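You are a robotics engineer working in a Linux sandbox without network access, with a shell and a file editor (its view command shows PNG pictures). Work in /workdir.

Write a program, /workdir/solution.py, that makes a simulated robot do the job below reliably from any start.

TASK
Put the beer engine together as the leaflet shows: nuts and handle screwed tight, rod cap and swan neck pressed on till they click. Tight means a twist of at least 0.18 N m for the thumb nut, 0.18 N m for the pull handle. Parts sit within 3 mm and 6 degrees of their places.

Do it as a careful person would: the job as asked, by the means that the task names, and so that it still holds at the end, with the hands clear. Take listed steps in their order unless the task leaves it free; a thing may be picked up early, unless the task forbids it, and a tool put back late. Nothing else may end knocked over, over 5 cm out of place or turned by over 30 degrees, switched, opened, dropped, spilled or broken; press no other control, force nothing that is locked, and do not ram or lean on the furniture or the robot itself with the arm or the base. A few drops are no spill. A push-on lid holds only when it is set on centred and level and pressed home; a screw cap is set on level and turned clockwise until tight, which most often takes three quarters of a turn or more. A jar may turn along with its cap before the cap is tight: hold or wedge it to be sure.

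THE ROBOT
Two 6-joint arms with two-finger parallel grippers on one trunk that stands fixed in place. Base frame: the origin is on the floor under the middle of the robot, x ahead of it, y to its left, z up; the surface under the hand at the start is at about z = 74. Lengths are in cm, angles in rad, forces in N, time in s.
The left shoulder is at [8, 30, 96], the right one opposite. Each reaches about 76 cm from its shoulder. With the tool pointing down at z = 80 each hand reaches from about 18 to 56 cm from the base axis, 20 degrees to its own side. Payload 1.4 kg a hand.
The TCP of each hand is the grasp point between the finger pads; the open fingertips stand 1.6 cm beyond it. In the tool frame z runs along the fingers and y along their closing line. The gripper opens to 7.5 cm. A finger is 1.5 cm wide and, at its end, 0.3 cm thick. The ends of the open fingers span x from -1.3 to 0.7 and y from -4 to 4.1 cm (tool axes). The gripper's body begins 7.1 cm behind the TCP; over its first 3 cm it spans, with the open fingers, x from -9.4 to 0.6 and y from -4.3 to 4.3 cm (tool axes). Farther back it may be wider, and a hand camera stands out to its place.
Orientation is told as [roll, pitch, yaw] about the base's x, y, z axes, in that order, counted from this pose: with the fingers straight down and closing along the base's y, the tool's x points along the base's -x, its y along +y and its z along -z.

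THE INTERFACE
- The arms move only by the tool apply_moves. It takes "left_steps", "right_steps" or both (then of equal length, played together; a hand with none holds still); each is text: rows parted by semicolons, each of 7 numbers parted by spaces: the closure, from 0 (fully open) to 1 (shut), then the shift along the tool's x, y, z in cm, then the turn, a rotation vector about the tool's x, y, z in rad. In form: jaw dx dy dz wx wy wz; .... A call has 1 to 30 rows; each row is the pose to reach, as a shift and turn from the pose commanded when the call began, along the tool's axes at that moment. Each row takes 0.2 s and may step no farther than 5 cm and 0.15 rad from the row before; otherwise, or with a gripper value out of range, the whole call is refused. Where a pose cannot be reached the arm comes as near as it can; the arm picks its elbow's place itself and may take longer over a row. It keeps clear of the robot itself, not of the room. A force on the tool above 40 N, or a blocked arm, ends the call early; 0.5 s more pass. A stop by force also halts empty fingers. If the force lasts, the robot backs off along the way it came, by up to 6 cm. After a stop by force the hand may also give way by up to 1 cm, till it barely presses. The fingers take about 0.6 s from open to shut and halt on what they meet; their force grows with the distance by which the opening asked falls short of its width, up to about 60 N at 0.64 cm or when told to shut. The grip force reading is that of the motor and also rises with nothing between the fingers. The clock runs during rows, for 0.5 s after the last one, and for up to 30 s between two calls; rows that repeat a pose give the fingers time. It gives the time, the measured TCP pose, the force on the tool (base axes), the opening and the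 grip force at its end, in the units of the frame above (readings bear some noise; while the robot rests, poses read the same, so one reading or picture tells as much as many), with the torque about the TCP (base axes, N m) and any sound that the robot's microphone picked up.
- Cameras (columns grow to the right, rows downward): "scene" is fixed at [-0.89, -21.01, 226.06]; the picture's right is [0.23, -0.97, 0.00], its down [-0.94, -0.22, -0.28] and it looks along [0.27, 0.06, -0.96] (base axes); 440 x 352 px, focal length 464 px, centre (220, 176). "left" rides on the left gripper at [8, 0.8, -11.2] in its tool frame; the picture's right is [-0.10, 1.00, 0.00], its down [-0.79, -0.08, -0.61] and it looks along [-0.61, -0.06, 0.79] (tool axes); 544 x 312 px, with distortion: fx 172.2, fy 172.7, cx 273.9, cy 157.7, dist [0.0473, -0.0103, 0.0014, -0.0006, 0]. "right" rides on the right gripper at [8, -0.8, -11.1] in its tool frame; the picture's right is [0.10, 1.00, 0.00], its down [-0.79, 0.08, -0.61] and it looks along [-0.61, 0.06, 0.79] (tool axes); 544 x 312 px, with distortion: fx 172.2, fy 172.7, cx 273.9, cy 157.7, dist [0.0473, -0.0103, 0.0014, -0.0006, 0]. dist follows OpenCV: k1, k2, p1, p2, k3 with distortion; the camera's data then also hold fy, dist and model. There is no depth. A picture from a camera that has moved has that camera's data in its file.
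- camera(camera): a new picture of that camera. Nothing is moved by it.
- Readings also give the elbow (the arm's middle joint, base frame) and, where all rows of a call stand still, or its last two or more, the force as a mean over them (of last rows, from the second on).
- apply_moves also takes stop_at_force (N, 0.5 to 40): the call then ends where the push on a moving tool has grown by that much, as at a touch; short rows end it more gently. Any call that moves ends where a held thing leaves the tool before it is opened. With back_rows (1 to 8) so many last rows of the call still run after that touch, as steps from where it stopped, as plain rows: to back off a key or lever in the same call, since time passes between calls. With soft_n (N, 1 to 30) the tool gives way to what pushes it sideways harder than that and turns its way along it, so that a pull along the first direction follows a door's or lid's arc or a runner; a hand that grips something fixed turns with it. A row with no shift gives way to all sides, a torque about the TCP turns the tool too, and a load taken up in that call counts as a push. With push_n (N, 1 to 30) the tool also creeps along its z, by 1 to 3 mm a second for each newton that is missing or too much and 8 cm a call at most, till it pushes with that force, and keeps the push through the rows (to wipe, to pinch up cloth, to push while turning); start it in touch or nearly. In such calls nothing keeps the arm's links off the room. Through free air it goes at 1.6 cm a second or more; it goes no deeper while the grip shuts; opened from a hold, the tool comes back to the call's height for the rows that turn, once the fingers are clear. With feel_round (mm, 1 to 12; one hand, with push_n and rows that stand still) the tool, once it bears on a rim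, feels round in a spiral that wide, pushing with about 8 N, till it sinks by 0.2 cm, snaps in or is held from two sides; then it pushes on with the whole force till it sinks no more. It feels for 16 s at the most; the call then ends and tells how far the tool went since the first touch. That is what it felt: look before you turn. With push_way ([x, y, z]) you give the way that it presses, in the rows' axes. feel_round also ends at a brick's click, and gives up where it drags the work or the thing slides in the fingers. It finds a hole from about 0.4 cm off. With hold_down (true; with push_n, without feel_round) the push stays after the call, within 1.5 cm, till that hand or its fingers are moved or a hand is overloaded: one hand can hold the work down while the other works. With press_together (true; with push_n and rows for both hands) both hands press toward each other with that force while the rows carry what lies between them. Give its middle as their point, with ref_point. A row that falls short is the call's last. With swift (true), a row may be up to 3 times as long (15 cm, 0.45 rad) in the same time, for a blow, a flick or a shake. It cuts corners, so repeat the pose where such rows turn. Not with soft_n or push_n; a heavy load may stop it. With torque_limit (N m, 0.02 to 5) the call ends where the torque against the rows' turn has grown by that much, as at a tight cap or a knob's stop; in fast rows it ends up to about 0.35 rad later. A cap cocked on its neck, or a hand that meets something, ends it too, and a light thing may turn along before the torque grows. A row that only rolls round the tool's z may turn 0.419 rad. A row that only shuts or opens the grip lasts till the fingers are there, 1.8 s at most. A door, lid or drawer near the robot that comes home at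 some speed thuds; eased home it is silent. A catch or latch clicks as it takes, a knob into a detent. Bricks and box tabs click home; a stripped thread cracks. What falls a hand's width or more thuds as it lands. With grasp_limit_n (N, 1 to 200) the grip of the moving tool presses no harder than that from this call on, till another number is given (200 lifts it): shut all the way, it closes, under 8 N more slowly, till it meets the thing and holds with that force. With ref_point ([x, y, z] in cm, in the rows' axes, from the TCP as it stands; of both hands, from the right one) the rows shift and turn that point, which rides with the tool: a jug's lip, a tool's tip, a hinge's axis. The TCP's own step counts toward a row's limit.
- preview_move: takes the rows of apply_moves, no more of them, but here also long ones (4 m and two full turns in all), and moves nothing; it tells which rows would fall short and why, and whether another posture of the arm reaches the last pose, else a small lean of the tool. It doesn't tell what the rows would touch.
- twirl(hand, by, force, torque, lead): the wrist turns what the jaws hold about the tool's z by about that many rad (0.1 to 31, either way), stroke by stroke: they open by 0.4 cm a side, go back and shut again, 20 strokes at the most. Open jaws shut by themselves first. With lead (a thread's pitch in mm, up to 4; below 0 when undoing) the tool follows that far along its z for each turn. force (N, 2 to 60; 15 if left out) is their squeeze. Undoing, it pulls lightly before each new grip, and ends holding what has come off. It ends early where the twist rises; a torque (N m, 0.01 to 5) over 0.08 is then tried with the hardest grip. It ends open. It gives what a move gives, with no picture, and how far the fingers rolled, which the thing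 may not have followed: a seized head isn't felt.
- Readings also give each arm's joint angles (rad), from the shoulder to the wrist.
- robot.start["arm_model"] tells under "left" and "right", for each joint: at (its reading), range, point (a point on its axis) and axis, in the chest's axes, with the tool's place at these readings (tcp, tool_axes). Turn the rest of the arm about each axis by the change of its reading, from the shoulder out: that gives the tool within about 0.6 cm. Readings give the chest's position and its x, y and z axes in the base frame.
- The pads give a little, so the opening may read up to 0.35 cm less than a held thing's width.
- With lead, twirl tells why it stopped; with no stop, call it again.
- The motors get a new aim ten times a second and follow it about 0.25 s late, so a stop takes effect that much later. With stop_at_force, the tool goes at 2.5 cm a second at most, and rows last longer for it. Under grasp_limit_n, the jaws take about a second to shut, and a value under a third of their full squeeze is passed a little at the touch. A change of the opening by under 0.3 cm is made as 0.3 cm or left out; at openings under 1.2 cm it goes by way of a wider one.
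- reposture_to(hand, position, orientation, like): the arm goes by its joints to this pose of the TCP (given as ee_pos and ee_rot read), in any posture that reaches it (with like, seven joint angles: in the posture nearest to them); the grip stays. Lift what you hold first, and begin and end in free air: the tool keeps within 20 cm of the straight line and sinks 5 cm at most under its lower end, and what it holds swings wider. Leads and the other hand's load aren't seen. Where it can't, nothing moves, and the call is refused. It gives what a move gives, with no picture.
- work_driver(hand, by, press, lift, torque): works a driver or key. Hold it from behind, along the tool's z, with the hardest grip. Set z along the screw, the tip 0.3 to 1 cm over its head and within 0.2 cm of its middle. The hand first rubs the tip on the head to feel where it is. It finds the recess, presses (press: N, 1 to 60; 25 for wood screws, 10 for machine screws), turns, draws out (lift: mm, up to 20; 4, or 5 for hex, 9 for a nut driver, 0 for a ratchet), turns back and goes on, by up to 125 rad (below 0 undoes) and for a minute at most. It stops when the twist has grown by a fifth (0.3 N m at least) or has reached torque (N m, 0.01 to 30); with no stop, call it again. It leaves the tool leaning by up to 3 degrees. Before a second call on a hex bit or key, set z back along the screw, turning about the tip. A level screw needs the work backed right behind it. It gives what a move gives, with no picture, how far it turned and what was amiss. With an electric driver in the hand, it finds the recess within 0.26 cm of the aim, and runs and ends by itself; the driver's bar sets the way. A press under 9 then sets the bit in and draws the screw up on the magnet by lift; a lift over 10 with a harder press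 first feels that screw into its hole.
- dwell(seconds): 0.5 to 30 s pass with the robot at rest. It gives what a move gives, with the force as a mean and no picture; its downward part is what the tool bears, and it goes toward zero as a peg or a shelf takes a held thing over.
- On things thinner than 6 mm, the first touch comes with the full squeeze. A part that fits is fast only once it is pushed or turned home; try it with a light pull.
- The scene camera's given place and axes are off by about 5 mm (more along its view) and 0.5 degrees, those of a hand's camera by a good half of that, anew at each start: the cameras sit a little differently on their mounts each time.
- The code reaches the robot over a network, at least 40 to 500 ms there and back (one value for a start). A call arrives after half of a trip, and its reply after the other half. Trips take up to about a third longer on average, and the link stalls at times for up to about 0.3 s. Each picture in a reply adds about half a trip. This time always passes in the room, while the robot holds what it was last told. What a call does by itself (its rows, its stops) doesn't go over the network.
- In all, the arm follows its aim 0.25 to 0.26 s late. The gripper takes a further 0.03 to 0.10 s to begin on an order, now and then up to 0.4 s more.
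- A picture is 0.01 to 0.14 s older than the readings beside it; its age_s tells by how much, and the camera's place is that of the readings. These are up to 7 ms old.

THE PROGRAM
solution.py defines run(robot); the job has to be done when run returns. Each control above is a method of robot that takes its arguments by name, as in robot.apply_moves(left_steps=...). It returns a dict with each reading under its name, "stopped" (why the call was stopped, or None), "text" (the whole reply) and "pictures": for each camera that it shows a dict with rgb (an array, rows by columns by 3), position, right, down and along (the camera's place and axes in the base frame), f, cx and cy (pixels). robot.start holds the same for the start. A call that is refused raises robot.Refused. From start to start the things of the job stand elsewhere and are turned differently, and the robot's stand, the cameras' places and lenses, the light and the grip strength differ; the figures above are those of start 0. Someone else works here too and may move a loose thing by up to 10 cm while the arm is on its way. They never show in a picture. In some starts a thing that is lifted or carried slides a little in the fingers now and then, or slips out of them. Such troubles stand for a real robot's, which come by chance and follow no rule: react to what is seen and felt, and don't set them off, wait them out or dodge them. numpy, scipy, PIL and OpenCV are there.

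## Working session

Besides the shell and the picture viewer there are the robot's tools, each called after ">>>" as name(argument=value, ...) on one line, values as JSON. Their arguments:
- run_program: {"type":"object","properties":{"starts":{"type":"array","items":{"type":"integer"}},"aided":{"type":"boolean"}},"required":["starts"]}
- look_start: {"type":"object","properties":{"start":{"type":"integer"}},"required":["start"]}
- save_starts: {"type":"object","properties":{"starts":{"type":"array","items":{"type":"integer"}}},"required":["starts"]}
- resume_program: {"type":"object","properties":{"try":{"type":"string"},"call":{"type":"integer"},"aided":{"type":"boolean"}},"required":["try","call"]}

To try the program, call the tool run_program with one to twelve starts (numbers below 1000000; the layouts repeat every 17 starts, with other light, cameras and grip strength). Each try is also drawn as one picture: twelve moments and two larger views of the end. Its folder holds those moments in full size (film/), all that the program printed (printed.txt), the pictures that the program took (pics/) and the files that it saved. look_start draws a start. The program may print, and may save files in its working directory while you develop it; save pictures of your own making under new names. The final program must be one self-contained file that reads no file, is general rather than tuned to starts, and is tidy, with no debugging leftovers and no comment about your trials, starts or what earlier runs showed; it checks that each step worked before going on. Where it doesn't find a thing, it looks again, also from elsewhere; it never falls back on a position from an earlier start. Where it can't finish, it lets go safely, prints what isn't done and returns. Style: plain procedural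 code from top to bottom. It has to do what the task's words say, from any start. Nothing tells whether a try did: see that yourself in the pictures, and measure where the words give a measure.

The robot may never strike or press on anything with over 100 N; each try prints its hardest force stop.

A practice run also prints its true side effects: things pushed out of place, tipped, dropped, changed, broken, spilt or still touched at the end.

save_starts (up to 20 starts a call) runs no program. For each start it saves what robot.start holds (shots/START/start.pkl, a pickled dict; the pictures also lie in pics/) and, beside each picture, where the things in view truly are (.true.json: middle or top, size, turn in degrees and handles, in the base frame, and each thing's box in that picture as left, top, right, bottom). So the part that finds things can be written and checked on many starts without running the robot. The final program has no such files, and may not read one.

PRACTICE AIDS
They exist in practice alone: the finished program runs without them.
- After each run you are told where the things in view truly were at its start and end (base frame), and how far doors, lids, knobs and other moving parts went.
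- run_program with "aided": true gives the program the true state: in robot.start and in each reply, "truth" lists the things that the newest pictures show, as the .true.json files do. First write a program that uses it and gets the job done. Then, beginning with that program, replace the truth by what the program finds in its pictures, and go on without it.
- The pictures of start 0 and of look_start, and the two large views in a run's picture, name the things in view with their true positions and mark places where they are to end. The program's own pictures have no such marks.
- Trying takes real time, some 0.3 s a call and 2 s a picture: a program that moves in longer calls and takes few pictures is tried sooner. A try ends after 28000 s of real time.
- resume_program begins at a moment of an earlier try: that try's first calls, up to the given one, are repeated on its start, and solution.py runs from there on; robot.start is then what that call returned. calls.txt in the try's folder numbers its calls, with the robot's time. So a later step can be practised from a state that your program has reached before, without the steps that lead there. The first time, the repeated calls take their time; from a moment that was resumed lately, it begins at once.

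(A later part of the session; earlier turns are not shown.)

```bash
cd /workdir && cat src/00_head.py src/70_plan.py src/75_calibrate.py
```

```text
"""Assembles the beer engine of the leaflet with two arms and their hand cameras.

Lengths are in cm, poses are 4 x 4 matrices, and "the engine frame" has its origin on the
table under the boss, x toward the post and y away from the name plate.
"""
import re
from contextlib import suppress
from types import SimpleNamespace

import cv2
import numpy as np
from scipy.sparse.csgraph import dijkstra
from scipy.spatial.transform import Rotation

TABLE = 74.0
DEG = np.pi / 180
EX, EY, EZ = np.eye(3)


# ---------------------------------------------------------------- poses

def turn(vector):
    """Rotation matrices of one or many rotation vectors."""
    return Rotation.from_rotvec(vector).as_matrix()


def pose(place=(0, 0, 0), axes=np.eye(3)):
    """One or many poses from places and rotation matrices."""
    place, axes = np.asarray(place, float), np.asarray(axes, float)
    out = np.zeros(np.broadcast_shapes(place.shape[:-1], axes.shape[:-2]) + (4, 4))
    out[..., :3, :3], out[..., :3, 3], out[..., 3, 3] = axes, place, 1
    return out


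def shift(x=0.0, y=0.0, z=0.0):
    return pose((x, y, z))


def spin(axis, angle):
    """One or many poses that only turn about an axis through the origin."""
    return pose(axes=turn(np.multiply.outer(angle, axis)))


def inverse(T):
    axes = np.swapaxes(T[..., :3, :3], -1, -2)
    return pose(-(axes @ T[..., :3, 3:])[..., 0], axes)


def carry(T, points):
    """Points (n x 3) taken through one or many poses."""
    return np.asarray(points) @ np.swapaxes(T[..., :3, :3], -1, -2) + T[..., None, :3, 3]


def twist(step):
    """The pose of a shift and a rotation vector, given as six numbers."""
    step = np.asarray(step, float)
    return pose(step[..., :3], turn(step[..., 3:]))


def untwist(T):
    return np.concatenate([T[..., :3, 3], Rotation.from_matrix(T[..., :3, :3]).as_rotvec()], -1)


def between(A, B, share):
    """Poses on the straight way from A to B."""
    return A @ twist(np.multiply.outer(share, untwist(inverse(A) @ B)))


def unit(v):
    return v / (np.linalg.norm(v, axis=-1, keepdims=True) + 1e-12)


def length(v):
    return np.linalg.norm(v, axis=-1)


def upright_to(direction):
    """The shortest rotation that takes z to the direction."""
    axis = np.cross(EZ, unit(direction))
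    angle = np.arctan2(length(axis), unit(direction)[2])
    return turn(angle * (unit(axis) if length(axis) > 1e-9 else EX))


def heading(T):
    return np.arctan2(T[1, 0], T[0, 0])


def wrap(angle):
    return (angle + np.pi) % (2 * np.pi) - np.pi


# ---------------------------------------------------------------- planning moves

ROOM = shape([], unseen=box(-40, 160, -160, 160, TABLE - 40, TABLE, WOOD) + box(-30, 17.2, -46, 46, TABLE, 90.5, BLACK)
             + box(-30, 9.2, -17.2, 17.2, 88, 140, BLACK))


def scenery(*without):
    """The (shape, pose) pairs of everything on the table but the given things and what the hands hold."""
    skipped = [id(thing) for thing in without + tuple(arm.load for arm in world.arms)]
    return [(BASE, world.engine)] + [(thing.shape, thing.T) for thing in world.things if id(thing) not in skipped]


def keep_out(arm, T=None):
    """The room round an arm that the robot does not let the other arm enter."""
    body = gather(arm_body(arm, T))
    body.size += 2.2
    return [(body, np.eye(4))]


def obstacles(*without, arm=None):
    """What a move has to keep clear of; with an arm given, the other arm counts too."""
    return gather([(ROOM, np.eye(4))] + scenery(*without) + (keep_out(other(arm)) if arm else []))


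def part_balls(body):
    """Balls, as x, y, z and radius, that cover a part."""
    thin = body.flanks[body.flanks[:, 6] < 1]
    rims = np.vstack([outline(body, eye)[0] for eye in 1e3 * np.eye(3)[:2]])
    rims = rims[np.unique(np.round(rims / 0.9), axis=0, return_index=True)[1]]
    return np.vstack([np.column_stack([rims, np.full(len(rims), 0.1)]), thin[::3][:, [0, 1, 2, 6]]])


def clearance(arm, q, width, body, load=None, most=2.5):
    """How far the arm stays from the solids at each set of true joint angles."""
    tool = tool_at(arm, q)
    least = gaps(body, carry(tool, jaw_balls(arm, width)), arm.balls[:, 3], most)
    least = np.minimum(least, gaps(body, *limb_balls(arm, q), most))
    if load:
        balls = part_balls(load.shape)
        least = np.minimum(least, gaps(body, carry(tool @ load.in_hand, balls[:, :3]), balls[:, 3], most))
    return least


def ease(arm, T, width, body, wanted=0.6):
    """From 0 to 1, how well the tool can stand at each of the poses."""
    q = angles(arm, T)
    free = slack(arm, q)
    good, out = np.flatnonzero(free > 0.02), np.zeros(len(T))
    if len(good):
        gap = clearance(arm, q[good], np.broadcast_to(width, len(T))[good], body, most=wanted)
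        out[good] = np.sqrt(np.minimum(free[good] / 0.25, 1) * np.clip((gap - 0.08) / (wanted - 0.08), 0, 1))
    return out


def pace(A, B):
    """The way between poses, with turns counted as the distance that the hand's body goes."""
    way = untwist(inverse(A) @ B)
    return np.maximum(length(way[..., :3]), 25 * length(way[..., 3:]))


def way_points(arm, start, goal):
    """Joint angles of the start, the goal, and poses that a way between them might pass."""
    poses = [start, goal]
    for end in (start, goal):
        inward = unit((arm.home[:3, 3] - (20, 0, 0) - end[:3, 3]) * (1, 1, 0))
        poses += [pose(up * EZ + back * inward) @ end for up in (0, 4, 9, 16, 24) for back in (0, 6, 14) if up + back]
        poses += [end @ shift(z=-back) for back in (3, 7, 13)]
    chance = np.random.default_rng(1)
    for middle in between(start, goal, chance.uniform(0, 1, 40)):
        place = middle[:3, 3] + chance.uniform((-18, -12, 2), (2, 12, 28))
        poses.append(pose(place, turn(chance.normal(0, 0.2, 3)) @ middle[:3, :3]))
    return angles(arm, np.array(poses + [arm.home]))


def route(arm, goal, width, caution=0.2):
    """Tool poses, one for each row, along a way to the goal that keeps clear; None if there is none.

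    The gap that is kept grows by the caution for each centimetre away from the start and the goal.
    """
    body, q = obstacles(arm=arm), way_points(arm, now(arm), goal)
    if slack(arm, q[1]) < 0 or clearance(arm, q[1:2], width, gather(keep_out(other(arm))))[0] < 1:
        return None
    q = np.vstack([q[:2], q[2:][slack(arm, q[2:]) > 0.03]])
    gap = clearance(arm, q, width, body, arm.load)
    ends = tool_at(arm, q[:2])

    def needed(T):
        away = [np.maximum(pace(T, end) - 3, 0) for end in ends]
        return np.min([np.minimum(min(gap[k], 1) - 0.15 + caution * away[k], 2) for k in (0, 1)], 0)

    q = q[gap >= needed(tool_at(arm, q))]
    poses = tool_at(arm, q)
    far = pace(np.repeat(poses, len(q), 0), np.tile(poses, (len(q), 1, 1))).reshape(len(q), -1)
    cost, legs = far + 6, {}
    while True:
        total, before = dijkstra(cost, indices=1, return_predecessors=True)
        if np.isinf(total[0]):
            return route(arm, goal, width, 0.06) if caution > 0.1 else None
        chain = [0]
        while chain[-1] != 1:
            chain.append(before[chain[-1]])
        for i, j in zip(chain, chain[1:]):
            if (i, j) not in legs:
                passed = np.linspace(q[i], q[j], int(far[i, j] / 0.9) + 3)
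                legs[i, j] = tool_at(arm, passed), clearance(arm, passed, width, body, arm.load)
                if np.any(legs[i, j][1] < needed(legs[i, j][0])):
                    cost[i, j] = cost[j, i] = np.inf
                    break
        else:
            return np.concatenate([paced(*legs[leg], arm.load) for leg in zip(chain, chain[1:])])


def paced(poses, gap, loaded):
    """Picks rows from closely spaced poses, the shorter the nearer they come to things."""
    step = np.clip(1.2 + 1.3 * gap[1:], 1.2, 3.2 if loaded else 4.4)
    time = np.r_[0, np.cumsum(pace(poses[:-1], poses[1:]) / step + 1e-6)]
    n = int(time[-1]) + 1
    return poses[np.unique(np.searchsorted(time, np.arange(1, n + 1) / n * time[-1] - 1e-9))]


def follow(arm, rows):
    """Runs along a route; tells whether the tool got to its end."""
    arm.lag = np.zeros(6)
    send(arm, rows)
    resync(arm)
    return pace(now(arm), rows[-1]) < 3


def travel(arm, goal, width=None):
    """Takes the tool to a pose by a way that keeps clear, and sets the opening of an empty hand."""
    for _ in range(3):
        rows = route(arm, goal, arm.width if width is None else max(width, arm.width))
        if rows is not None:
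            arm.jaw = arm.jaw if width is None else 1 - width / OPEN
            if follow(arm, rows):
                return
        park(other(arm))
    raise Trouble(f"no clear way for the {arm.side} arm")


def park(arm):
    """Takes an arm out of the way, high at its own side; tells whether it is there."""
    goal = pose((24, 38 * SIDE[arm.side], 106), turn(0.4 * SIDE[arm.side] * EZ) @ turn(-0.3 * EY) @ DOWN)
    if pace(now(arm), goal) < 3:
        return True
    rows = route(arm, goal, arm.width)
    return rows is not None and follow(arm, rows)


# ---------------------------------------------------------------- planning grips

def narrow(score, check):
    """Lowers each positive score to what the check gives for its index."""
    alive = np.flatnonzero(score > 0)
    for first in range(0, len(alive), 2000):
        some = alive[first:first + 2000]
        score[some] = np.minimum(score[some], check(some))


def stands(arm, part, places, G, widths, rise, wider, thin=1, sweep=1, pressed=False):
    """For each place of the part and each grip, how well the hand can hold it there and bring it there.

    Rise is the shift by which the part leaves its place, the jaws open by wider to let go, and the sweep
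    counts the spins through which the hand should be free to turn it clockwise. A part that is pressed on wants
    a short lever on the weak wrist. Gives the scores, the tool poses, and the shifts by which the open hand
    backs off, each for the best spin of the part.
    """
    spins = part.kind.spins[::thin] if len(part.kind.spins) > 2 else part.kind.spins
    grid = (len(places), len(G), len(spins))
    tools = (places[:, None, None] @ spins @ G[:, None]).reshape(-1, 4, 4)
    place, grip, _ = np.unravel_index(np.arange(len(tools)), grid)
    shut, wide, around = widths[grip], np.minimum(widths[grip] + wider, OPEN), obstacles(part)
    corners = [(0, 0, 1.4), (-9, 4, -7), (-9, -4, -7), arm.mount[:3, 3], (0, 0, -16)]
    score = 1.0 * (carry(tools, corners)[..., 2].min(1) > TABLE)
    narrow(score, lambda i: ease(arm, tools[i], wide[i], around))
    score = np.minimum.accumulate([np.roll(score.reshape(grid), k, 2) for k in range(sweep)]).mean(0).ravel()
    for share in np.linspace(1, 0, int(length(rise) / 1.5) + 1, endpoint=False):
        narrow(score, lambda i: ease(arm, pose(share * rise) @ tools[i], shut[i], around))

    def backing(i, way):
        backed = pose(way[i]) @ tools[i]
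        local = carry(inverse(places[place[i]]) @ backed, jaw_balls(arm, wide[i]))
        return ease(arm, backed, wide[i], around) * (gaps(part.shape, local, arm.balls[:, 3], 0.2) > 0.12)

    backs = np.stack([-3.5 * tools[:, :3, 2], 3.5 * unit(EZ - 0.4 * tools[:, :3, 2])])
    ways = np.stack([score, 0.95 * score])
    for scores, back in zip(ways, backs):
        for share in (1, 0.25, 0.6):
            narrow(scores, lambda i: backing(i, share * back))
    roomy = 1.05 * ways.max(0)
    narrow(roomy, lambda i: roomy[i] * (0.95 + 0.05 * np.clip(slack(arm, angles(arm, tools[i])), 0, 1)))
    if pressed:
        narrow(roomy, lambda i: roomy[i] * (0.01 / np.abs(wind_up(arm, angles(arm, tools[i]), EZ)).max(1)) ** 2)
    best = roomy.reshape(grid).argmax(2) + grid[2] * np.arange(grid[0] * grid[1]).reshape(grid[:2])
    return roomy[best], tools[best], backs[ways.argmax(0)[best], best]


def seat_stands(arm, part, step, G, widths):
    """Like stands, for each way in which the part may lean as it comes to its seat."""
    seats = world.engine @ step.seat @ step.leans
    score, tools, backs = (np.concatenate(column) for column in zip(*(
        stands(arm, part, seat[None], G, widths, (step.entries[0] + 1.5) * way_out(step), step.wider, 1, step.sweep, step.pressed)
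        for seat in seats)))
    askew = length(untwist((step.leans[:, None] @ part.kind.spins).reshape(-1, 4, 4))[:, 3:]).reshape(len(seats), -1)
    return score * (1 - askew.min(1, keepdims=True) / (25 * DEG)), tools, backs


def way_out(step):
    return (world.engine @ step.seat)[:3, 2]


def free_spots(part):
    """Places on the table, left, middle and right, with the most room for putting a part down."""
    body, spots = gather(scenery(part)), []
    for y in (24, 0, -24):
        grid = np.array([(x, y + dy, TABLE + 1.5) for x in range(31, 50, 2) for dy in range(-12, 13, 2)])
        room = gaps(body, grid[:, None], 0, 12) - length(part.kind.span[:2]) / 2
        best = np.argmax(np.minimum(room, 5) - 0.08 * length(grid[:, :2] - (39, y)))
        if room[best] > 1:
            spots.append((*grid[best, :2], TABLE))
    return spots


def table_places(part):
    """The poses in which a part may be put down, and how steady each is."""
    kind, places, steady = part.kind, [], []
    for spot in free_spots(part):
        for number, rest in enumerate(kind.rests):
            upright = len(kind.spins) > 2 and abs(rest[2, 2]) > 0.99
            for yaw in ROUND[::72 if upright else 4]:
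                places.append(pose(spot) @ yaw @ pose(-(rest @ pose(kind.middle))[:3, 3] * (1, 1, 0)) @ rest)
                steady.append(0.5 if number else 1)
    if not places:
        raise Trouble(f"no room to put the {part.name} down")
    return np.array(places), np.array(steady)[:, None]


def plan_move(part, step):
    """The next move of a part toward its seat: straight there, or to a spot where it can be gripped anew."""
    options, values = [], {}
    for arm in world.arms:
        G, widths, worth = grips(part.kind, arm)
        for failed in part.failures:
            worth = worth * (1 - 0.6 * (failed.arm is arm) * np.exp(-(pace(G, failed.G) / 6) ** 2))
        take = [column[0] for column in stands(arm, part, part.T[None], G, widths, part.lift, 1.4)]
        score, tools, backs = seat_stands(arm, part, step, G, widths)
        values[arm.side] = take, (score * worth).max(0), worth
        score = score * worth * take[0]
        best = np.unravel_index(score.argmax(), score.shape)
        options.append((score[best], arm, best[1], tools[best], backs[best], True))
    ideal = max(seated.max() for _, seated, _ in values.values())
    if max(option[0] for option in options) < 0.35 * ideal:
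        options += detours(part, values)
    score, arm, grip, tool, back, final = max(options, key=lambda option: option[0])
    if score <= 0:
        raise Trouble(f"no grip brings the {part.name} to its place")
    take, (G, widths, _) = values[arm.side][0], grips(part.kind, arm)
    return SimpleNamespace(arm=arm, grip=grip, width=widths[grip], take=take[1][grip], approach=take[2][grip],
                           place=tool @ inverse(G[grip]), G=G[grip], back=back, final=final, score=score)


def detours(part, values):
    """For each arm, the best move to a spot on the table from where one or two more moves reach the seat."""
    (places, steady), tables = table_places(part), []
    for arm in world.arms:
        (take, seated, worth), (G, widths, _) = values[arm.side], grips(part.kind, arm)
        chosen = np.unique([np.argsort(-score)[:90] for score in (take[0] * worth, seated)])
        chosen = np.union1d(chosen, np.random.default_rng(2).permutation(np.flatnonzero(worth > 0.5))[:60])
        score, tools, backs = stands(arm, part, places, G[chosen], widths[chosen], 2.5 * EZ, 1.2, 3)
        tables.append((arm, chosen, score * steady, tools, backs))
    onward = np.max([(score * values[arm.side][1][chosen]).max(1) for arm, chosen, score, _, _ in tables], 0)
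    further = [(score * (score * onward[:, None]).max(0) * values[arm.side][2][chosen]).max(1)
               for arm, chosen, score, _, _ in tables]
    onward, options = np.maximum(onward, 0.4 * np.max(further, 0)), []
    for arm, chosen, score, tools, backs in tables:
        take, _, worth = values[arm.side]
        total = 0.5 * score * onward[:, None] * np.sqrt(take[0] * worth)[chosen]
        best = np.unravel_index(total.argmax(), total.shape)
        options.append((total[best], arm, chosen[best[1]], tools[best], backs[best], False))
    return options


# ---------------------------------------------------------------- planning looks

def viewpoints(arm, focus, ranges, heights, body, rolls=(0,)):
    """Tool poses that keep clear and show the focus beside the fingers, and the camera's places in them."""
    around, up, far, aside, below, roll = (a.ravel() for a in np.meshgrid(
        np.arange(-120, 121, 12) * DEG, np.array(heights) * DEG, ranges, np.array([-40, -20, 0, 20, 40]) * DEG,
        np.array([12, 28]) * DEG, np.array(rolls) * DEG))
    eyes = focus - far[:, None] * np.stack([np.cos(around) * np.cos(up), np.sin(around) * np.cos(up), -np.sin(up)], 1)
    tools = spin(EZ, around + aside) @ spin(EY, up - below - 53 * DEG) @ pose(axes=DOWN) @ spin(EZ, roll)
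    tools[:, :3, 3] = eyes - tools[:, :3, :3] @ arm.mount[:3, 3]
    u, v, depth = carry(inverse(tools @ arm.mount), [focus])[:, 0].T
    q = angles(arm, tools)
    good = np.flatnonzero((np.abs(u) < 1.05 * depth) & (v > -0.65 * depth) & (v < -0.1 * depth) & (slack(arm, q) > 0.08))
    good = good[clearance(arm, q[good], OPEN, body, most=2.5) >= 2.4] if len(good) else good
    return tools[good], eyes[good]


def cover(view, *without):
    """The solids that may hide things in a view."""
    loads = [(arm.load.shape, now(arm) @ arm.load.in_hand) for arm in world.arms
             if arm.load and not any(arm.load is thing for thing in without)]
    body = gather(view.hands + loads + scenery(*without)[any(thing is BASE for thing in without):])
    return subset(body, body.colour != GLASS)


def landmark(view, *without):
    """The base and the parts that sit firm on it, as the solids that may hide them in a view and as one shape."""
    parts = [thing for thing in world.things if thing.placed and thing.name in FIRM and not any(thing is w for w in without)]
    return cover(view, BASE, *parts), merge([(BASE, np.eye(4))] + [(p.shape, inverse(world.engine) @ p.T) for p in parts])


def in_picture(arm, tools, points):
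    """For each tool pose, which of the points the hand's camera shows beside the fingers."""
    u, v, depth = np.moveaxis(carry(inverse(tools @ arm.mount), points), -1, 0)
    return (np.abs(u) < 1.4 * depth) & (v > -0.8 * depth) & (v < 0.05 * depth)


def post_watcher(arm, part, places, worker_poses):
    """Takes an arm to where its camera sees the foot of a part, at each of its places, from the working hand's side."""
    worker = other(arm)
    working = [solid for tool in worker_poses for solid in keep_out(worker, tool)] + [(part.shape, T) for T in places]
    edges = part.shape.edges[:, :3]
    foot = edges[(edges[:, 2] < edges[:, 2].min() + 2.6) | (length(edges[:, :2]) > 5)]
    points = carry(places, foot[::len(foot) // 40 + 1])
    focus = points.mean((0, 1))
    tools, eyes = viewpoints(arm, focus, (15, 19, 24, 30, 38), (8, 20, 33, 48),
                             gather([(obstacles(part), np.eye(4))] + working))
    eyes, index = np.unique(eyes.round(3), axis=0, return_inverse=True)
    worth = (0.1 + length(np.cross(unit(focus - eyes), unit(focus - (worker_poses[0] @ worker.mount)[:3, 3]))) ** 2)
    for spots, tool in zip(points, worker_poses):
        hiding = gather(scenery(part) + arm_body(worker, tool))
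        hiding = subset(hiding, hiding.colour != GLASS)
        worth *= np.array([0.1 + np.mean(first_hits(hiding, eye, spots).min(0) > 0.97) for eye in eyes]) ** 2
    worth = (worth / length(focus - eyes))[index.ravel()] * (1 - 0.002 * np.minimum(pace(tools, now(arm)), 100))
    worth *= in_picture(arm, tools, points.reshape(-1, 3)).mean(1) ** 2
    worth *= 0.05 + np.minimum(in_picture(arm, tools, carry(world.engine, BASE.edges[::20, :3])).mean(1), 0.6)
    for best in np.argsort(-worth)[:30:6]:
        rows = route(arm, tools[best], OPEN)
        if rows is not None:
            arm.jaw = 0.0
            if follow(arm, rows):
                return
    raise Trouble(f"no view of the {part.name} from the side")


# ---------------------------------------------------------------- calibration

ARM_DOUBT = np.r_[np.array([0.8, 0.8, 0.8, 3, 3, 3]) * DEG, 0.3, 0.3, 0.3, 0.05, 0.05, 0.05, 0.004, 0.004, 0.004]
ENGINE_DOUBT = np.array([1.5, 1.5, 0, 0, 0, 2.5 * DEG])
SIGHT_DOUBT = np.array([0.13, 0.13, 0.1, 0.005, 0.005, 0.005])
PROBES = np.vstack([np.zeros(36), 1e-3 * np.eye(36)])


def find_mount(arm, views):
    """Finds how a camera truly sits on its hand from the edges of the fingers."""
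    sights = [(SimpleNamespace(**{**vars(view), "T": arm.told}), None) for view in views]
    found = fit(sights, finger_shape(OPEN), np.eye(4), arm.told, np.repeat([0.3, 0.005], 3), 4)
    arm.mount = arm.seen_mount = inverse(found.T) @ arm.told
    arm.balls = hand_balls(arm.mount)


def arm_errors(arm, x):
    """An arm's joint offsets, base and camera mount for one or many sets of standard normal numbers.

    The readings are close to the truth in the arm's home pose, which ties the base to the offsets.
    """
    own = x[..., 6:21] if arm.side == "left" else x[..., 21:]
    offsets, base, mount = np.split(own * ARM_DOUBT, [6, 9], -1)
    home = links(arm.side, joints(arm.side, arm.home) + offsets)[-1]
    return offsets, pose(base + arm.home[:3, 3] - home[..., :3, 3]), arm.seen_mount @ twist(mount)


def engine_from(arm, read, x):
    """The engine's pose in the frame of a hand's camera, by the calibration numbers x."""
    offsets, base, mount = arm_errors(arm, x)
    tool = base @ links(arm.side, joints(arm.side, read) + offsets)[-1]
    return inverse(tool @ mount) @ world.guess @ twist(x[..., :6] * ENGINE_DOUBT)


def sight_engine(view):
    """Finds the engine in a view and notes where the camera was; gives the camera's true pose or None."""
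    guesses = engine_from(view.arm, view.read, world.errors + PROBES)
    slope = untwist(inverse(guesses[0]) @ guesses[1:]).T / 1e-3
    play = np.linalg.cholesky(slope @ world.doubt @ slope.T + np.diag((1.3 * SIGHT_DOUBT) ** 2))
    T, (hiding, body) = view.T @ guesses[0], landmark(view)
    found = fit([(view, hiding)], body, T, T, play, 5)
    world.sightings.pop(view.read.tobytes(), None)
    if found.score < 0.3 or found.count < 120:
        return None
    world.sightings[view.read.tobytes()] = view.arm, view.read, inverse(found.T) @ view.T
    return world.engine @ inverse(found.T) @ view.T


def calibrate():
    """Fits the engine's pose and the errors of both arms to all sightings of the engine."""
    for _ in range(3 if world.sightings else 0):
        errors = np.stack([untwist(camera @ engine_from(arm, read, world.errors + PROBES)) / SIGHT_DOUBT
                           for arm, read, camera in world.sightings.values()], 1)
        errors /= np.sqrt(1 + np.mean(errors[0] ** 2, 1, keepdims=True) / 4 * (len(world.sightings) > 4))
        errors = errors.reshape(len(PROBES), -1)
        A = (errors[1:] - errors[0]).T / 1e-3
        world.doubt = np.linalg.inv(A.T @ A + np.eye(36))
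        world.errors = world.errors - world.doubt @ (A.T @ errors[0] + world.errors)
    engine = world.guess @ twist(world.errors[:6] * ENGINE_DOUBT)
    for part in world.things:
        if part.placed:
            part.T = engine @ inverse(world.engine) @ part.T
    world.engine = engine
    for arm in world.arms:
        arm.offsets, arm.base, arm.mount = arm_errors(arm, world.errors)
        arm.stand = arm.base


def engine_views(arm, count, ranges, heights):
    """Pictures of the engine with the wrist turned in many ways."""
    tools, eyes = viewpoints(arm, world.engine[:3, 3] + 6 * EZ, ranges, heights, obstacles(arm=arm), (-40, 0, 40))
    q = angles(arm, tools) * (2, 1, 1, 1, 1, 0.7)
    near = 1 / length(eyes - world.engine[:3, 3]) ** 2
    chosen = [np.argmax(near / (1 + length(q - np.median(q, 0))))]
    while len(chosen) < count:
        chosen.append(np.argmax(near * length(q[:, None] - q[chosen]).min(1)))
    views = []
    while chosen:
        travel(arm, tools[chosen.pop(np.argmin(pace(tools[chosen], now(arm))))])
        views.append(look(arm))
    return views
```

```bash
cd /workdir && cat src/78_survey.py src/80_handle.py src/85_seat.py
```

```text
# ---------------------------------------------------------------- surveying the table

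def new_thing(name, body, T, sunk=0):
    """A thing on the table. A part comes free by its lift, and may lean by about so many radians."""
    return SimpleNamespace(name=name, shape=body, T=T, kind=KINDS.get(name), placed=False, sure=True, failures=[], doubts=0,
                           lift=(sunk + 2.5) * EZ, lean=0.025 if sunk else 0.008)


UNSEEN = new_thing("unseen things", shape([], unseen=box(15, 100, -90, 90, TABLE, 96, GLASS)
                                          + box(66, 100, -90, 90, TABLE, 101, GLASS)), np.eye(4))


def picture_from(arm, tools):
    """A list with a picture from the first of the tool poses that the arm finds a way to, or an empty one."""
    for tool in tools:
        rows = route(arm, tool, OPEN)
        if rows is not None:
            arm.jaw = 0.0
            follow(arm, rows)
            return [look(arm)]
    return []


def table_views(arm):
    """Pictures that together show all of the arm's half of the table from near by."""
    cells = np.array([(x, SIDE[arm.side] * y, TABLE) for x in range(21, 80, 5) for y in range(0, 68, 5)])
    foci = cells[world.chance.permutation(len(cells))[:12]]
    tools, eyes = (np.concatenate(column) for column in zip(*(
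        viewpoints(arm, focus, (27, 31, 36, 44), (45, 60, 74, 88), obstacles(arm=arm)) for focus in foci)))
    shown = in_picture(arm, tools, cells) * (30 / length(eyes[:, None] - cells)) ** 3
    views, covered = [], np.zeros(len(cells))
    for _ in range(7):
        gain = (1 - np.exp(-shown)) @ np.exp(-1.5 * covered) * (1 - 0.002 * pace(tools, now(arm)))
        views += picture_from(arm, tools[np.argsort(-gain)[:24:6]])
        covered += shown[pace(tools, now(arm)).argmin()]
        shown[length(eyes - (now(arm) @ arm.mount)[:3, 3]) < 7] = 0
    return views


def close_views(part):
    """Pictures of a part from near by and from several sides."""
    focus = centre_of(part)[:3, 3]
    arm, views = world.arms[int(focus[1] < 0)], []
    park(other(arm))
    tools, eyes = viewpoints(arm, focus, (16, 20, 25, 32), (20, 35, 50, 65), obstacles(arm=arm))
    hiding = gather(scenery(part))
    worth = np.array([0.1 + (first_hits(hiding, eye, focus[None], 0.4).min() > 0.95) for eye in eyes]) / length(eyes - focus) ** 2
    for _ in range(3):
        views += picture_from(arm, tools[np.argsort(-worth)[:24:6]])
        worth *= length(unit(eyes - focus) - unit((now(arm) @ arm.mount)[:3, 3] - focus))
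    return views


def survey(pictures_of):
    """Takes pictures with each arm in turn, keeping above anything that may stand on the table."""
    world.things.append(UNSEEN)
    try:
        views = [view for arm in world.arms if park(other(arm)) for view in pictures_of(arm)]
        park(world.arms[-1])
        return views
    finally:
        world.things = [thing for thing in world.things if thing is not UNSEEN]


def learn_from(views):
    """Calibrates the arms by views, and puts each view where it was truly taken from."""
    for view in views * 2:
        sight_engine(view)
        calibrate()
    for view in views:
        arm = view.arm
        view.tool = tool_at(arm, joints(arm.side, view.read) + arm.offsets)
        view.T, view.hands[0] = view.tool @ arm.mount, (view.hands[0][0], view.tool)
        locate(view, CAMERA_PLAY)


def find_large(views, name, body):
    """The best fit of a large thing that stands on the table."""
    thing = new_thing(name, body, None)
    return examine(views, thing, guesses(views, thing)[:4], (0.7, 0.7, 0, 0, 0, 0.04))[0]


def rank(views, part, poses):
    """Puts a part at the best fit near the poses, and notes whether another way of lying fits nearly as well."""
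    fits = examine(views, part, poses)
    for found in fits:
        found.merit *= 1 if found.T[2, :3] @ part.kind.rests[0, 2, :3] > 0.95 else 0.8
    best = max(fits, key=lambda found: found.merit)
    axes = slice(2 if len(part.kind.spins) > 1 else 0, 3)
    rivals = [found.merit for found in fits if np.abs(found.T - best.T)[:3, axes].max() > 0.4]
    part.T, part.merit, part.sure = best.T, best.merit, best.merit > 1.25 * max(rivals + [0.18])
    return fits


def look_closer(part, fits):
    """Checks the places of the fits from near by, till one of them clearly shows the part."""
    middles, best = carry(np.array([found.T for found in fits]), [part.kind.middle]), (0, part.T)
    for i in peaks(np.array([found.merit for found in fits]), middles, 5, 3):
        part.T = fits[i].T
        views = close_views(part)
        read_colours(views, part)
        grid = TABLE_GRID[length((TABLE_GRID - middles[i])[:, :2]) < 5]
        if views and len(grid):
            rank(views, part, [part.T, *guesses(views, part, np.repeat(grid, 8, 0))])
            best = max(best, (part.merit, part.T), key=lambda entry: entry[0])
        if best[0] > 0.24:
            break
    (part.merit, part.T), part.sure = best, best[0] > 0.15


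def find_things(views):
    """Finds the table, what stands on it, and the parts."""
    read_colours(views)
    world.table = find_table(views)
    read_colours(views)
    for name, body, held in HOLDERS:
        found = find_large(views, name, merge([(body, np.eye(4))] + [(KINDS[part].shape, at) for part, at, _ in held]))
        if found.score < 0.2:
            raise Trouble(f"the {name} is not in sight")
        world.things.append(new_thing(name, body, found.T))
        world.things += [new_thing(part, KINDS[part].shape, found.T @ at, sunk) for part, at, sunk in held]
    for name, shown, room in BYSTANDERS:
        found = find_large(views, name, shown)
        if found.score > 0.2:
            world.things.append(new_thing(name, room, found.T))
    loose = []
    for name in LOOSE_PARTS:
        if len(loose) in (0, 4, 9):
            read_colours(views)
        part = new_thing(name, KINDS[name].shape, None)
        loose.append((part, rank(views, part, guesses(views, part))))
        world.things.append(part)
    for part, fits in loose:
        if not part.sure:
            look_closer(part, fits)


def get_bearings():
    """Finds the engine, calibrates the arms by it, and finds all the other things."""
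    world.engine, world.things, world.table = shift(z=-TABLE), [], table_top((17, -76), (100, 76))
    world.errors, world.doubt, world.sightings = np.zeros(36), np.eye(36), {}
    for arm in world.arms:
        glide(arm, shift(z=max(102 - arm.read[2, 3], 0)) @ now(arm), 3)
    views = survey(table_views)
    for arm in world.arms:
        find_mount(arm, [view for view in views if view.arm is arm])
    read_colours(views)
    world.engine = world.guess = find_large(views, "engine", BASE).T
    views += survey(lambda arm: engine_views(arm, 4, (24, 30, 37), (30, 42, 55, 68)))
    learn_from(views)
    if min(sum(seer is arm for seer, _, _ in world.sightings.values()) for arm in world.arms) < 4:
        raise Trouble("the engine is not in sight")
    find_things(views)
    for arm in world.arms:
        park(other(arm))
        learn_from(engine_views(arm, 3, (22, 30, 40), (10, 20)))


# ---------------------------------------------------------------- taking and carrying parts

CAMERA_PLAY = np.array([0.12, 0.12, 0.12, 0.004, 0.004, 0.004])
SLID_PLAY = np.array([0.45, 0.08, 0.45, 0.03, 0.15, 0.03])
SEATED_PLAY = np.array([0.08, 0.08, 0.08, 0.006, 0.006, 0.015])


def centre_of(part):
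    return pose(carry(part.T, [part.kind.middle])[0])


def sight(view, part, play, least):
    """Finds a resting part near where it is thought to be. A small miss is mostly the arm's own."""
    found = fit([(view, cover(view, part))], part.shape, part.T, centre_of(part), play, 5, True)
    if found.count > 20 and found.score < least * 0.6 ** part.doubts:
        part.doubts += 1
        raise Trouble(f"the {part.name} is not where it was")
    back = pose((carry(part.T, [part.kind.middle]) - carry(found.T, [part.kind.middle]))[0] * (0.7, 0.7, 1))
    part.T, view.T, view.arm.stand = back @ found.T, back @ view.T, back @ view.arm.stand
    return found


def take(part, move):
    """Looks at a part, grips it as planned and lifts it."""
    arm, wide = move.arm, min(move.width + 1.4, OPEN)
    arm.stand, relative = arm.base, inverse(part.T) @ move.take
    before = pose(move.approach) @ move.take
    above = pose([(*(back * move.approach[:2]), up) for up in (7, 5, 3, 0) for back in (0, 0.6, 1.2)]) @ before
    travel(arm, above[np.argmax(ease(arm, above, wide, obstacles(), 1.5) > 0.5)], wide)
    found = sight(look(arm), part, (0.7, 0.7, 0.3, part.lean, part.lean, 0.1), 0.18)
    travel(arm, pose(move.approach) @ part.T @ relative)
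    found = sight(look(arm), part, np.hstack([found.play, 0.06 * np.eye(6, 3)]), 0.15)
    arm.way_back = move.approach
    close = pose(0.2 * move.approach) @ part.T @ relative
    glide(arm, close, 0.9)
    learn_lag(arm, close, 0.7)
    sight(look(arm), part, np.hstack([found.play, 0.04 * np.eye(6, 3)]), 0.05)
    goal = part.T @ relative
    glide(arm, goal, 0.3)
    settle(arm, goal, 0.15, 1)
    set_jaws(arm, 0, grasp_limit_n=part.kind.squeeze)
    if not -0.45 < arm.width - move.width < 0.25:
        raise Trouble(f"the hand shut to {arm.width} cm on the {part.name}")
    arm.load, part.in_hand, part.move, move.held = part, inverse(move.G), move, arm.width
    arm.way_back = part.lift
    glide(arm, pose(part.lift) @ goal, 1.2)
    arm.way_back, part.lift, part.lean, part.doubts = None, 2.5 * EZ, 0.008, 0


def holds(arm):
    return arm.load is not None and arm.width > arm.load.move.held - min(0.5, 0.5 * arm.load.move.held)


def grip_play(part):
    """How a held part may sit off its place in the hand; a small one is hardly turned by its weight."""
    lever = length(carry(part.in_hand, part.shape.edges[:, :3])[:, ::2]).max()
    roll = np.r_[0, 0, 0, 0.05 * (part.move.width in part.kind.rolls) * part.in_hand[:3, 2]]
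    return np.linalg.cholesky(np.diag([0.15, 0.04, 0.15, 0.012, 0.005 * (lever + 1), 0.012]) ** 2 + np.outer(roll, roll))


def find_in_hand(part, views, give, expected):
    """Fits the held part to views. It is taken to have slid only where that suits them clearly better."""
    sights, tool = [(view, cover(view, part)) for view in views], views[0].tool
    found = fit(sights, part.shape, tool @ part.in_hand, tool, give * grip_play(part), 4, True)
    if found.score < expected:
        slid = fit(sights, part.shape, tool @ part.in_hand, tool, SLID_PLAY, 8, True)
        found = slid if slid.score > found.score + 0.11 / len(views) else found
    part.T, part.in_hand, part.score = found.T, inverse(tool) @ found.T, found.score
    return found


def check_grip(arm):
    if not holds(arm):
        raise Trouble(f"the {arm.load.name} slipped out of the hand")


def check_load(arm):
    """Finds how the part truly sits in the hand."""
    check_grip(arm)
    find_in_hand(arm.load, [look(arm)], 1, 0.25)


def locate(view, play, *without):
    """Corrects where a view was taken from by the engine in it; without play, as a new sighting."""
    camera = sight_engine(view) if play is None else None
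    hiding, body = landmark(view, *without)
    for doubt in [2.5 * CAMERA_PLAY] if play is None else [play, 2.5 * play]:
        if camera is None:
            found = fit([(view, hiding)], body, world.engine, pose(view.tool[:3, 3]), doubt, 4)
            camera = world.engine @ inverse(found.T) @ view.T if found.score > 0.27 and found.count > 50 else None
    if camera is not None:
        view.T, view.tool = camera, camera @ inverse(view.arm.mount)
        view.hands[0] = view.hands[0][0], view.tool


def measure(arm, support=None, afresh=False, bearing=False):
    """Finds both hands, the held part and what it is to sit on, all against the engine, in two new pictures.

    A hand that bears on something bends away from its readings, so its calibration stays as it is.
    """
    check_grip(arm)
    part, views = arm.load, [look(arm), look(other(arm))]
    locate(views[0], None if afresh else CAMERA_PLAY * (1, 1, 2.5 if bearing else 1, 1, 1, 1))
    if afresh:
        locate(views[1], None)
    views[1].hands[1] = views[0].hands[0]
    find_in_hand(part, views, 1.4 if afresh or bearing else 0.7, 1 if afresh else 0.8 * part.score)
    frame = pose(part.T[:3, 3])

    def play(slot, T, doubt):
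        out = np.zeros((6, 28))
        out[:, 6 * slot:6 * slot + 6] = untwist(inverse(frame) @ moved(frame, T, 1e-3 * doubt.T)).T / 1e-3
        return out

    cameras = [play(slot, view.tool, 0.5 * np.diag(CAMERA_PLAY)) for slot, view in enumerate(views)]
    bodies = [(part, cameras[0] + play(2, views[0].tool, 0.6 * grip_play(part)))]
    if support:
        bodies.append((support, play(3, centre_of(support), np.diag(SEATED_PLAY))))
    pairs, columns = [], iter(np.eye(28)[24:])
    for view, camera in zip(views, cameras):
        pairs.append((view, *landmark(view, support), world.engine, -camera))
        pairs += [(view, cover(view, thing), thing.shape, thing.T,
                   own - camera + np.outer(ray_play(view, thing.shape, thing.T, frame), next(columns)))
                  for thing, own in bodies]
    found = refine(pairs, frame, np.zeros(28), (2.5, 1.6, 1.4))
    for view, camera in zip(views, cameras):
        view.tool = moved(view.tool, frame, camera @ found.x)
        view.T = view.tool @ view.arm.mount
        if not bearing:
            view.arm.stand = view.tool @ inverse(now(view.arm)) @ view.arm.stand
    for thing, own in bodies:
        thing.T = moved(thing.T, frame, own @ found.x)
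    part.in_hand = inverse(views[0].tool) @ part.T
    found.views = views
    return found


def put_down(part, move):
    """Sets the held part on the table and lets go."""
    arm = move.arm
    check_load(arm)
    goal = move.place @ inverse(part.in_hand)
    travel(arm, shift(z=2) @ goal)
    glide(arm, shift(z=0.5) @ goal)
    settle(arm, shift(z=0.5) @ goal, 0.12, 1)
    glide(arm, shift(z=-0.1) @ goal, 0.3)
    let_go(arm, move, 1.2)
    part.T = move.place


def lay_aside(part, move):
    """Puts the held part on the table, wherever the present grip allows."""
    places, steady = table_places(part)
    score, tools, backs = stands(move.arm, part, places, inverse(part.in_hand)[None], np.array([move.width]), 2.5 * EZ, 1.2, 3)
    if score.max() <= 0:
        raise Trouble(f"the {part.name} cannot be put down")
    best = (score * steady).argmax()
    move.place, move.back = tools[best, 0] @ part.in_hand, backs[best, 0]
    put_down(part, move)


def let_go(arm, move, wider):
    arm.load, arm.way_back = None, move.back
    set_jaws(arm, min(move.width + wider, OPEN))
    back_off(arm)


def back_off(arm):
    """Draws the hand away from what its fingers are round."""
    way, arm.way_back = arm.way_back, None
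    if way is not None:
        glide(arm, pose(way) @ now(arm), 1.0)


def free_hand(arm):
    """Draws a hand back from its work, and opens it first unless it holds its part."""
    if not holds(arm):
        arm.load = None
        if arm.way_back is not None:
            set_jaws(arm, min(arm.width + 0.8, OPEN))
    back_off(arm)
    resync(arm)


# ---------------------------------------------------------------- seating parts

def named(name):
    return next((thing for thing in world.things if thing.name == name), None)


def target(step, move, gap):
    """The pose of the part when it is the gap short of its seat, for one or many gaps."""
    off = np.zeros(3)
    if step.support and np.max(gap) > step.guided:
        off = (carry(step.support.T, [step.mate]) - carry(world.engine @ step.support.seat, [step.mate]))[0] * (1, 1, 0)
    return pose(off + np.multiply.outer(gap, way_out(step))) @ move.place


def hold_at(arm, place):
    """The tool pose that puts the held part at a pose."""
    return place @ inverse(arm.load.in_hand)


def gap_of(step, move, T=None):
    """How far a pose of the part is from the seat; without a pose, by the arm's readings."""
    T = now(move.arm) @ move.arm.load.in_hand if T is None else T
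    return (T - move.place)[:3, 3] @ way_out(step)


def choose_stand(part, step, move):
    """Picks how the hand will stand at the seat, by how the part truly sits in it."""
    score, tools, backs = seat_stands(move.arm, part, step, inverse(part.in_hand)[None], np.array([move.width]))
    if score.max() <= 0:
        raise Trouble(f"the {part.name} sits badly in the hand")
    move.place, move.back = tools[score.argmax(), 0] @ part.in_hand, backs[score.argmax(), 0]


def bring(part, step, move):
    """Carries the part to before its seat and posts the other hand as a watcher."""
    arm, first = move.arm, step.entries[0]
    check_load(arm)
    arm.stand = arm.base
    choose_stand(part, step, move)
    places = target(step, move, [first, 0, first + 1.5])
    tools = hold_at(arm, places)
    travel(arm, tools[2])
    swept = [turned(tools[1], places[1], angle) for angle in np.arange(1, step.sweep, 5) * 5 * DEG]
    post_watcher(other(arm), part, places[:2], [*tools, pose(move.back) @ tools[1], *swept])
    check_load(arm)
    measure(arm, step.support, afresh=True)


def line_up(step, move, gap, within=0.12, rounds=3):
    """Brings the held part straight before its seat, by what both cameras show.

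    It always comes in along the way to the seat, so that the joints' friction acts as it will further on.
    """
    arm = move.arm
    for gain in (0.9, 0.6, 0.6, 0.6)[:rounds]:
        goals = hold_at(arm, target(step, move, gap + np.array([0.4, 0.25, 0.1, 0])))
        send(arm, np.concatenate([straight(now(arm), goals[0], 0.8), goals]))
        learn_lag(arm, goals[-1], gain)
        measure(arm, step.support)
        error = miss(arm.load.T, target(step, move, gap))
        if length(np.cross(error[:3], way_out(step))) < within and length(error[3:]) < 0.025:
            return


def advance(step, move, gap, most, aside=(0, 0, 0)):
    """Moves the held part along its way until the readings put it at the gap, or the most force does not move it."""
    arm, way = move.arm, -way_out(step)
    soft, force, here = softness(arm, way), 0, gap_of(step, move)
    told, bearing = here, 0
    while here > gap + 0.08 and not world.clicked:
        goal = max(here - min(0.7, most * soft), gap)
        limit = most - (here - goal) / soft
        force, rows = min(force, limit), int(abs(told - goal) / 0.16) + 2
        send(arm, hold_at(arm, pose(aside) @ target(step, move, np.linspace(told, goal, rows)[1:])),
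             np.outer(np.linspace(bearing, force, rows)[1:], way))
        gone, here, told, bearing = here - gap_of(step, move), gap_of(step, move), goal, force
        if gone < 0.1 and force > limit - 1:
            return
        force = max(force + 0.8 * (here - goal) / soft + 2.5 * (gone < 0.05), 0)


def seen_gap(part, step, move):
    """Eases the push, which bends the arm, and measures the gap in new pictures."""
    if move.arm.bearing > 7:
        glide(move.arm, hold_at(move.arm, target(step, move, gap_of(step, move))))
    measure(move.arm, step.support, bearing=True)
    return gap_of(step, move, part.T)


def enter(part, step, move, entry):
    """Tries with light touches until the part has found the hole or peg that it meets at this gap."""
    line_up(step, move, entry + 0.3)
    for attempt in range(8):
        aside = np.cross(world.chance.normal(0, min(0.03 * attempt, 0.12), 3), way_out(step))
        for most in (7 + attempt / 2, 14):
            advance(step, move, max(entry - 1, -0.15) - 0.04 * (most - 7), most, aside)
            gap = seen_gap(part, step, move)
            if gap < max(entry - 0.5, step.home) or world.clicked:
                return gap
            if gap > entry - 0.25:
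                break
        line_up(step, move, entry + 0.3, rounds=2)
    raise Trouble(f"the {part.name} does not find its way in")


def insert(part, step, move):
    """Leads the part past each place where it has to enter, and on till it is home; gives the gap that is left."""
    move.arm.way_back = (step.entries[0] + 1) * way_out(step)
    gap = enter(part, step, move, step.entries[0])
    for entry in step.entries[1:]:
        advance(step, move, entry + 0.7, 10)
        gap = enter(part, step, move, entry)
    for most in (10, 18, 26):
        if not world.clicked and (gap > step.home or most == 10 and step.finish is release):
            advance(step, move, gap_of(step, move) - max(gap, 0) - 0.03 * most, most)
            gap = seen_gap(part, step, move)
    if gap > step.home + 0.5 * step.pressed and not world.clicked:
        raise Trouble(f"the {part.name} does not go home")
    return gap


def check_seat(part):
    """Finds a part that was let go at its seat with both cameras; it may sit askew."""
    views = [look(arm) for arm in world.arms]
    for view in views:
        locate(view, CAMERA_PLAY, part)
    sights = [(view, cover(view, part)) for view in views]
    found = fit(sights, part.shape, part.T, part.T @ pose(part.kind.middle), (0.12, 0.12, 0.22, 0.03, 0.03, 0.03), 5, True)
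    askew = fit(sights, part.shape, part.T, part.T, (0.25, 0.25, 0.5, 0.13, 0.13, 0.06), 8, True)
    found = askew if askew.score > found.score + 0.08 else found
    part.T, found.views = found.T, views
    return found
```

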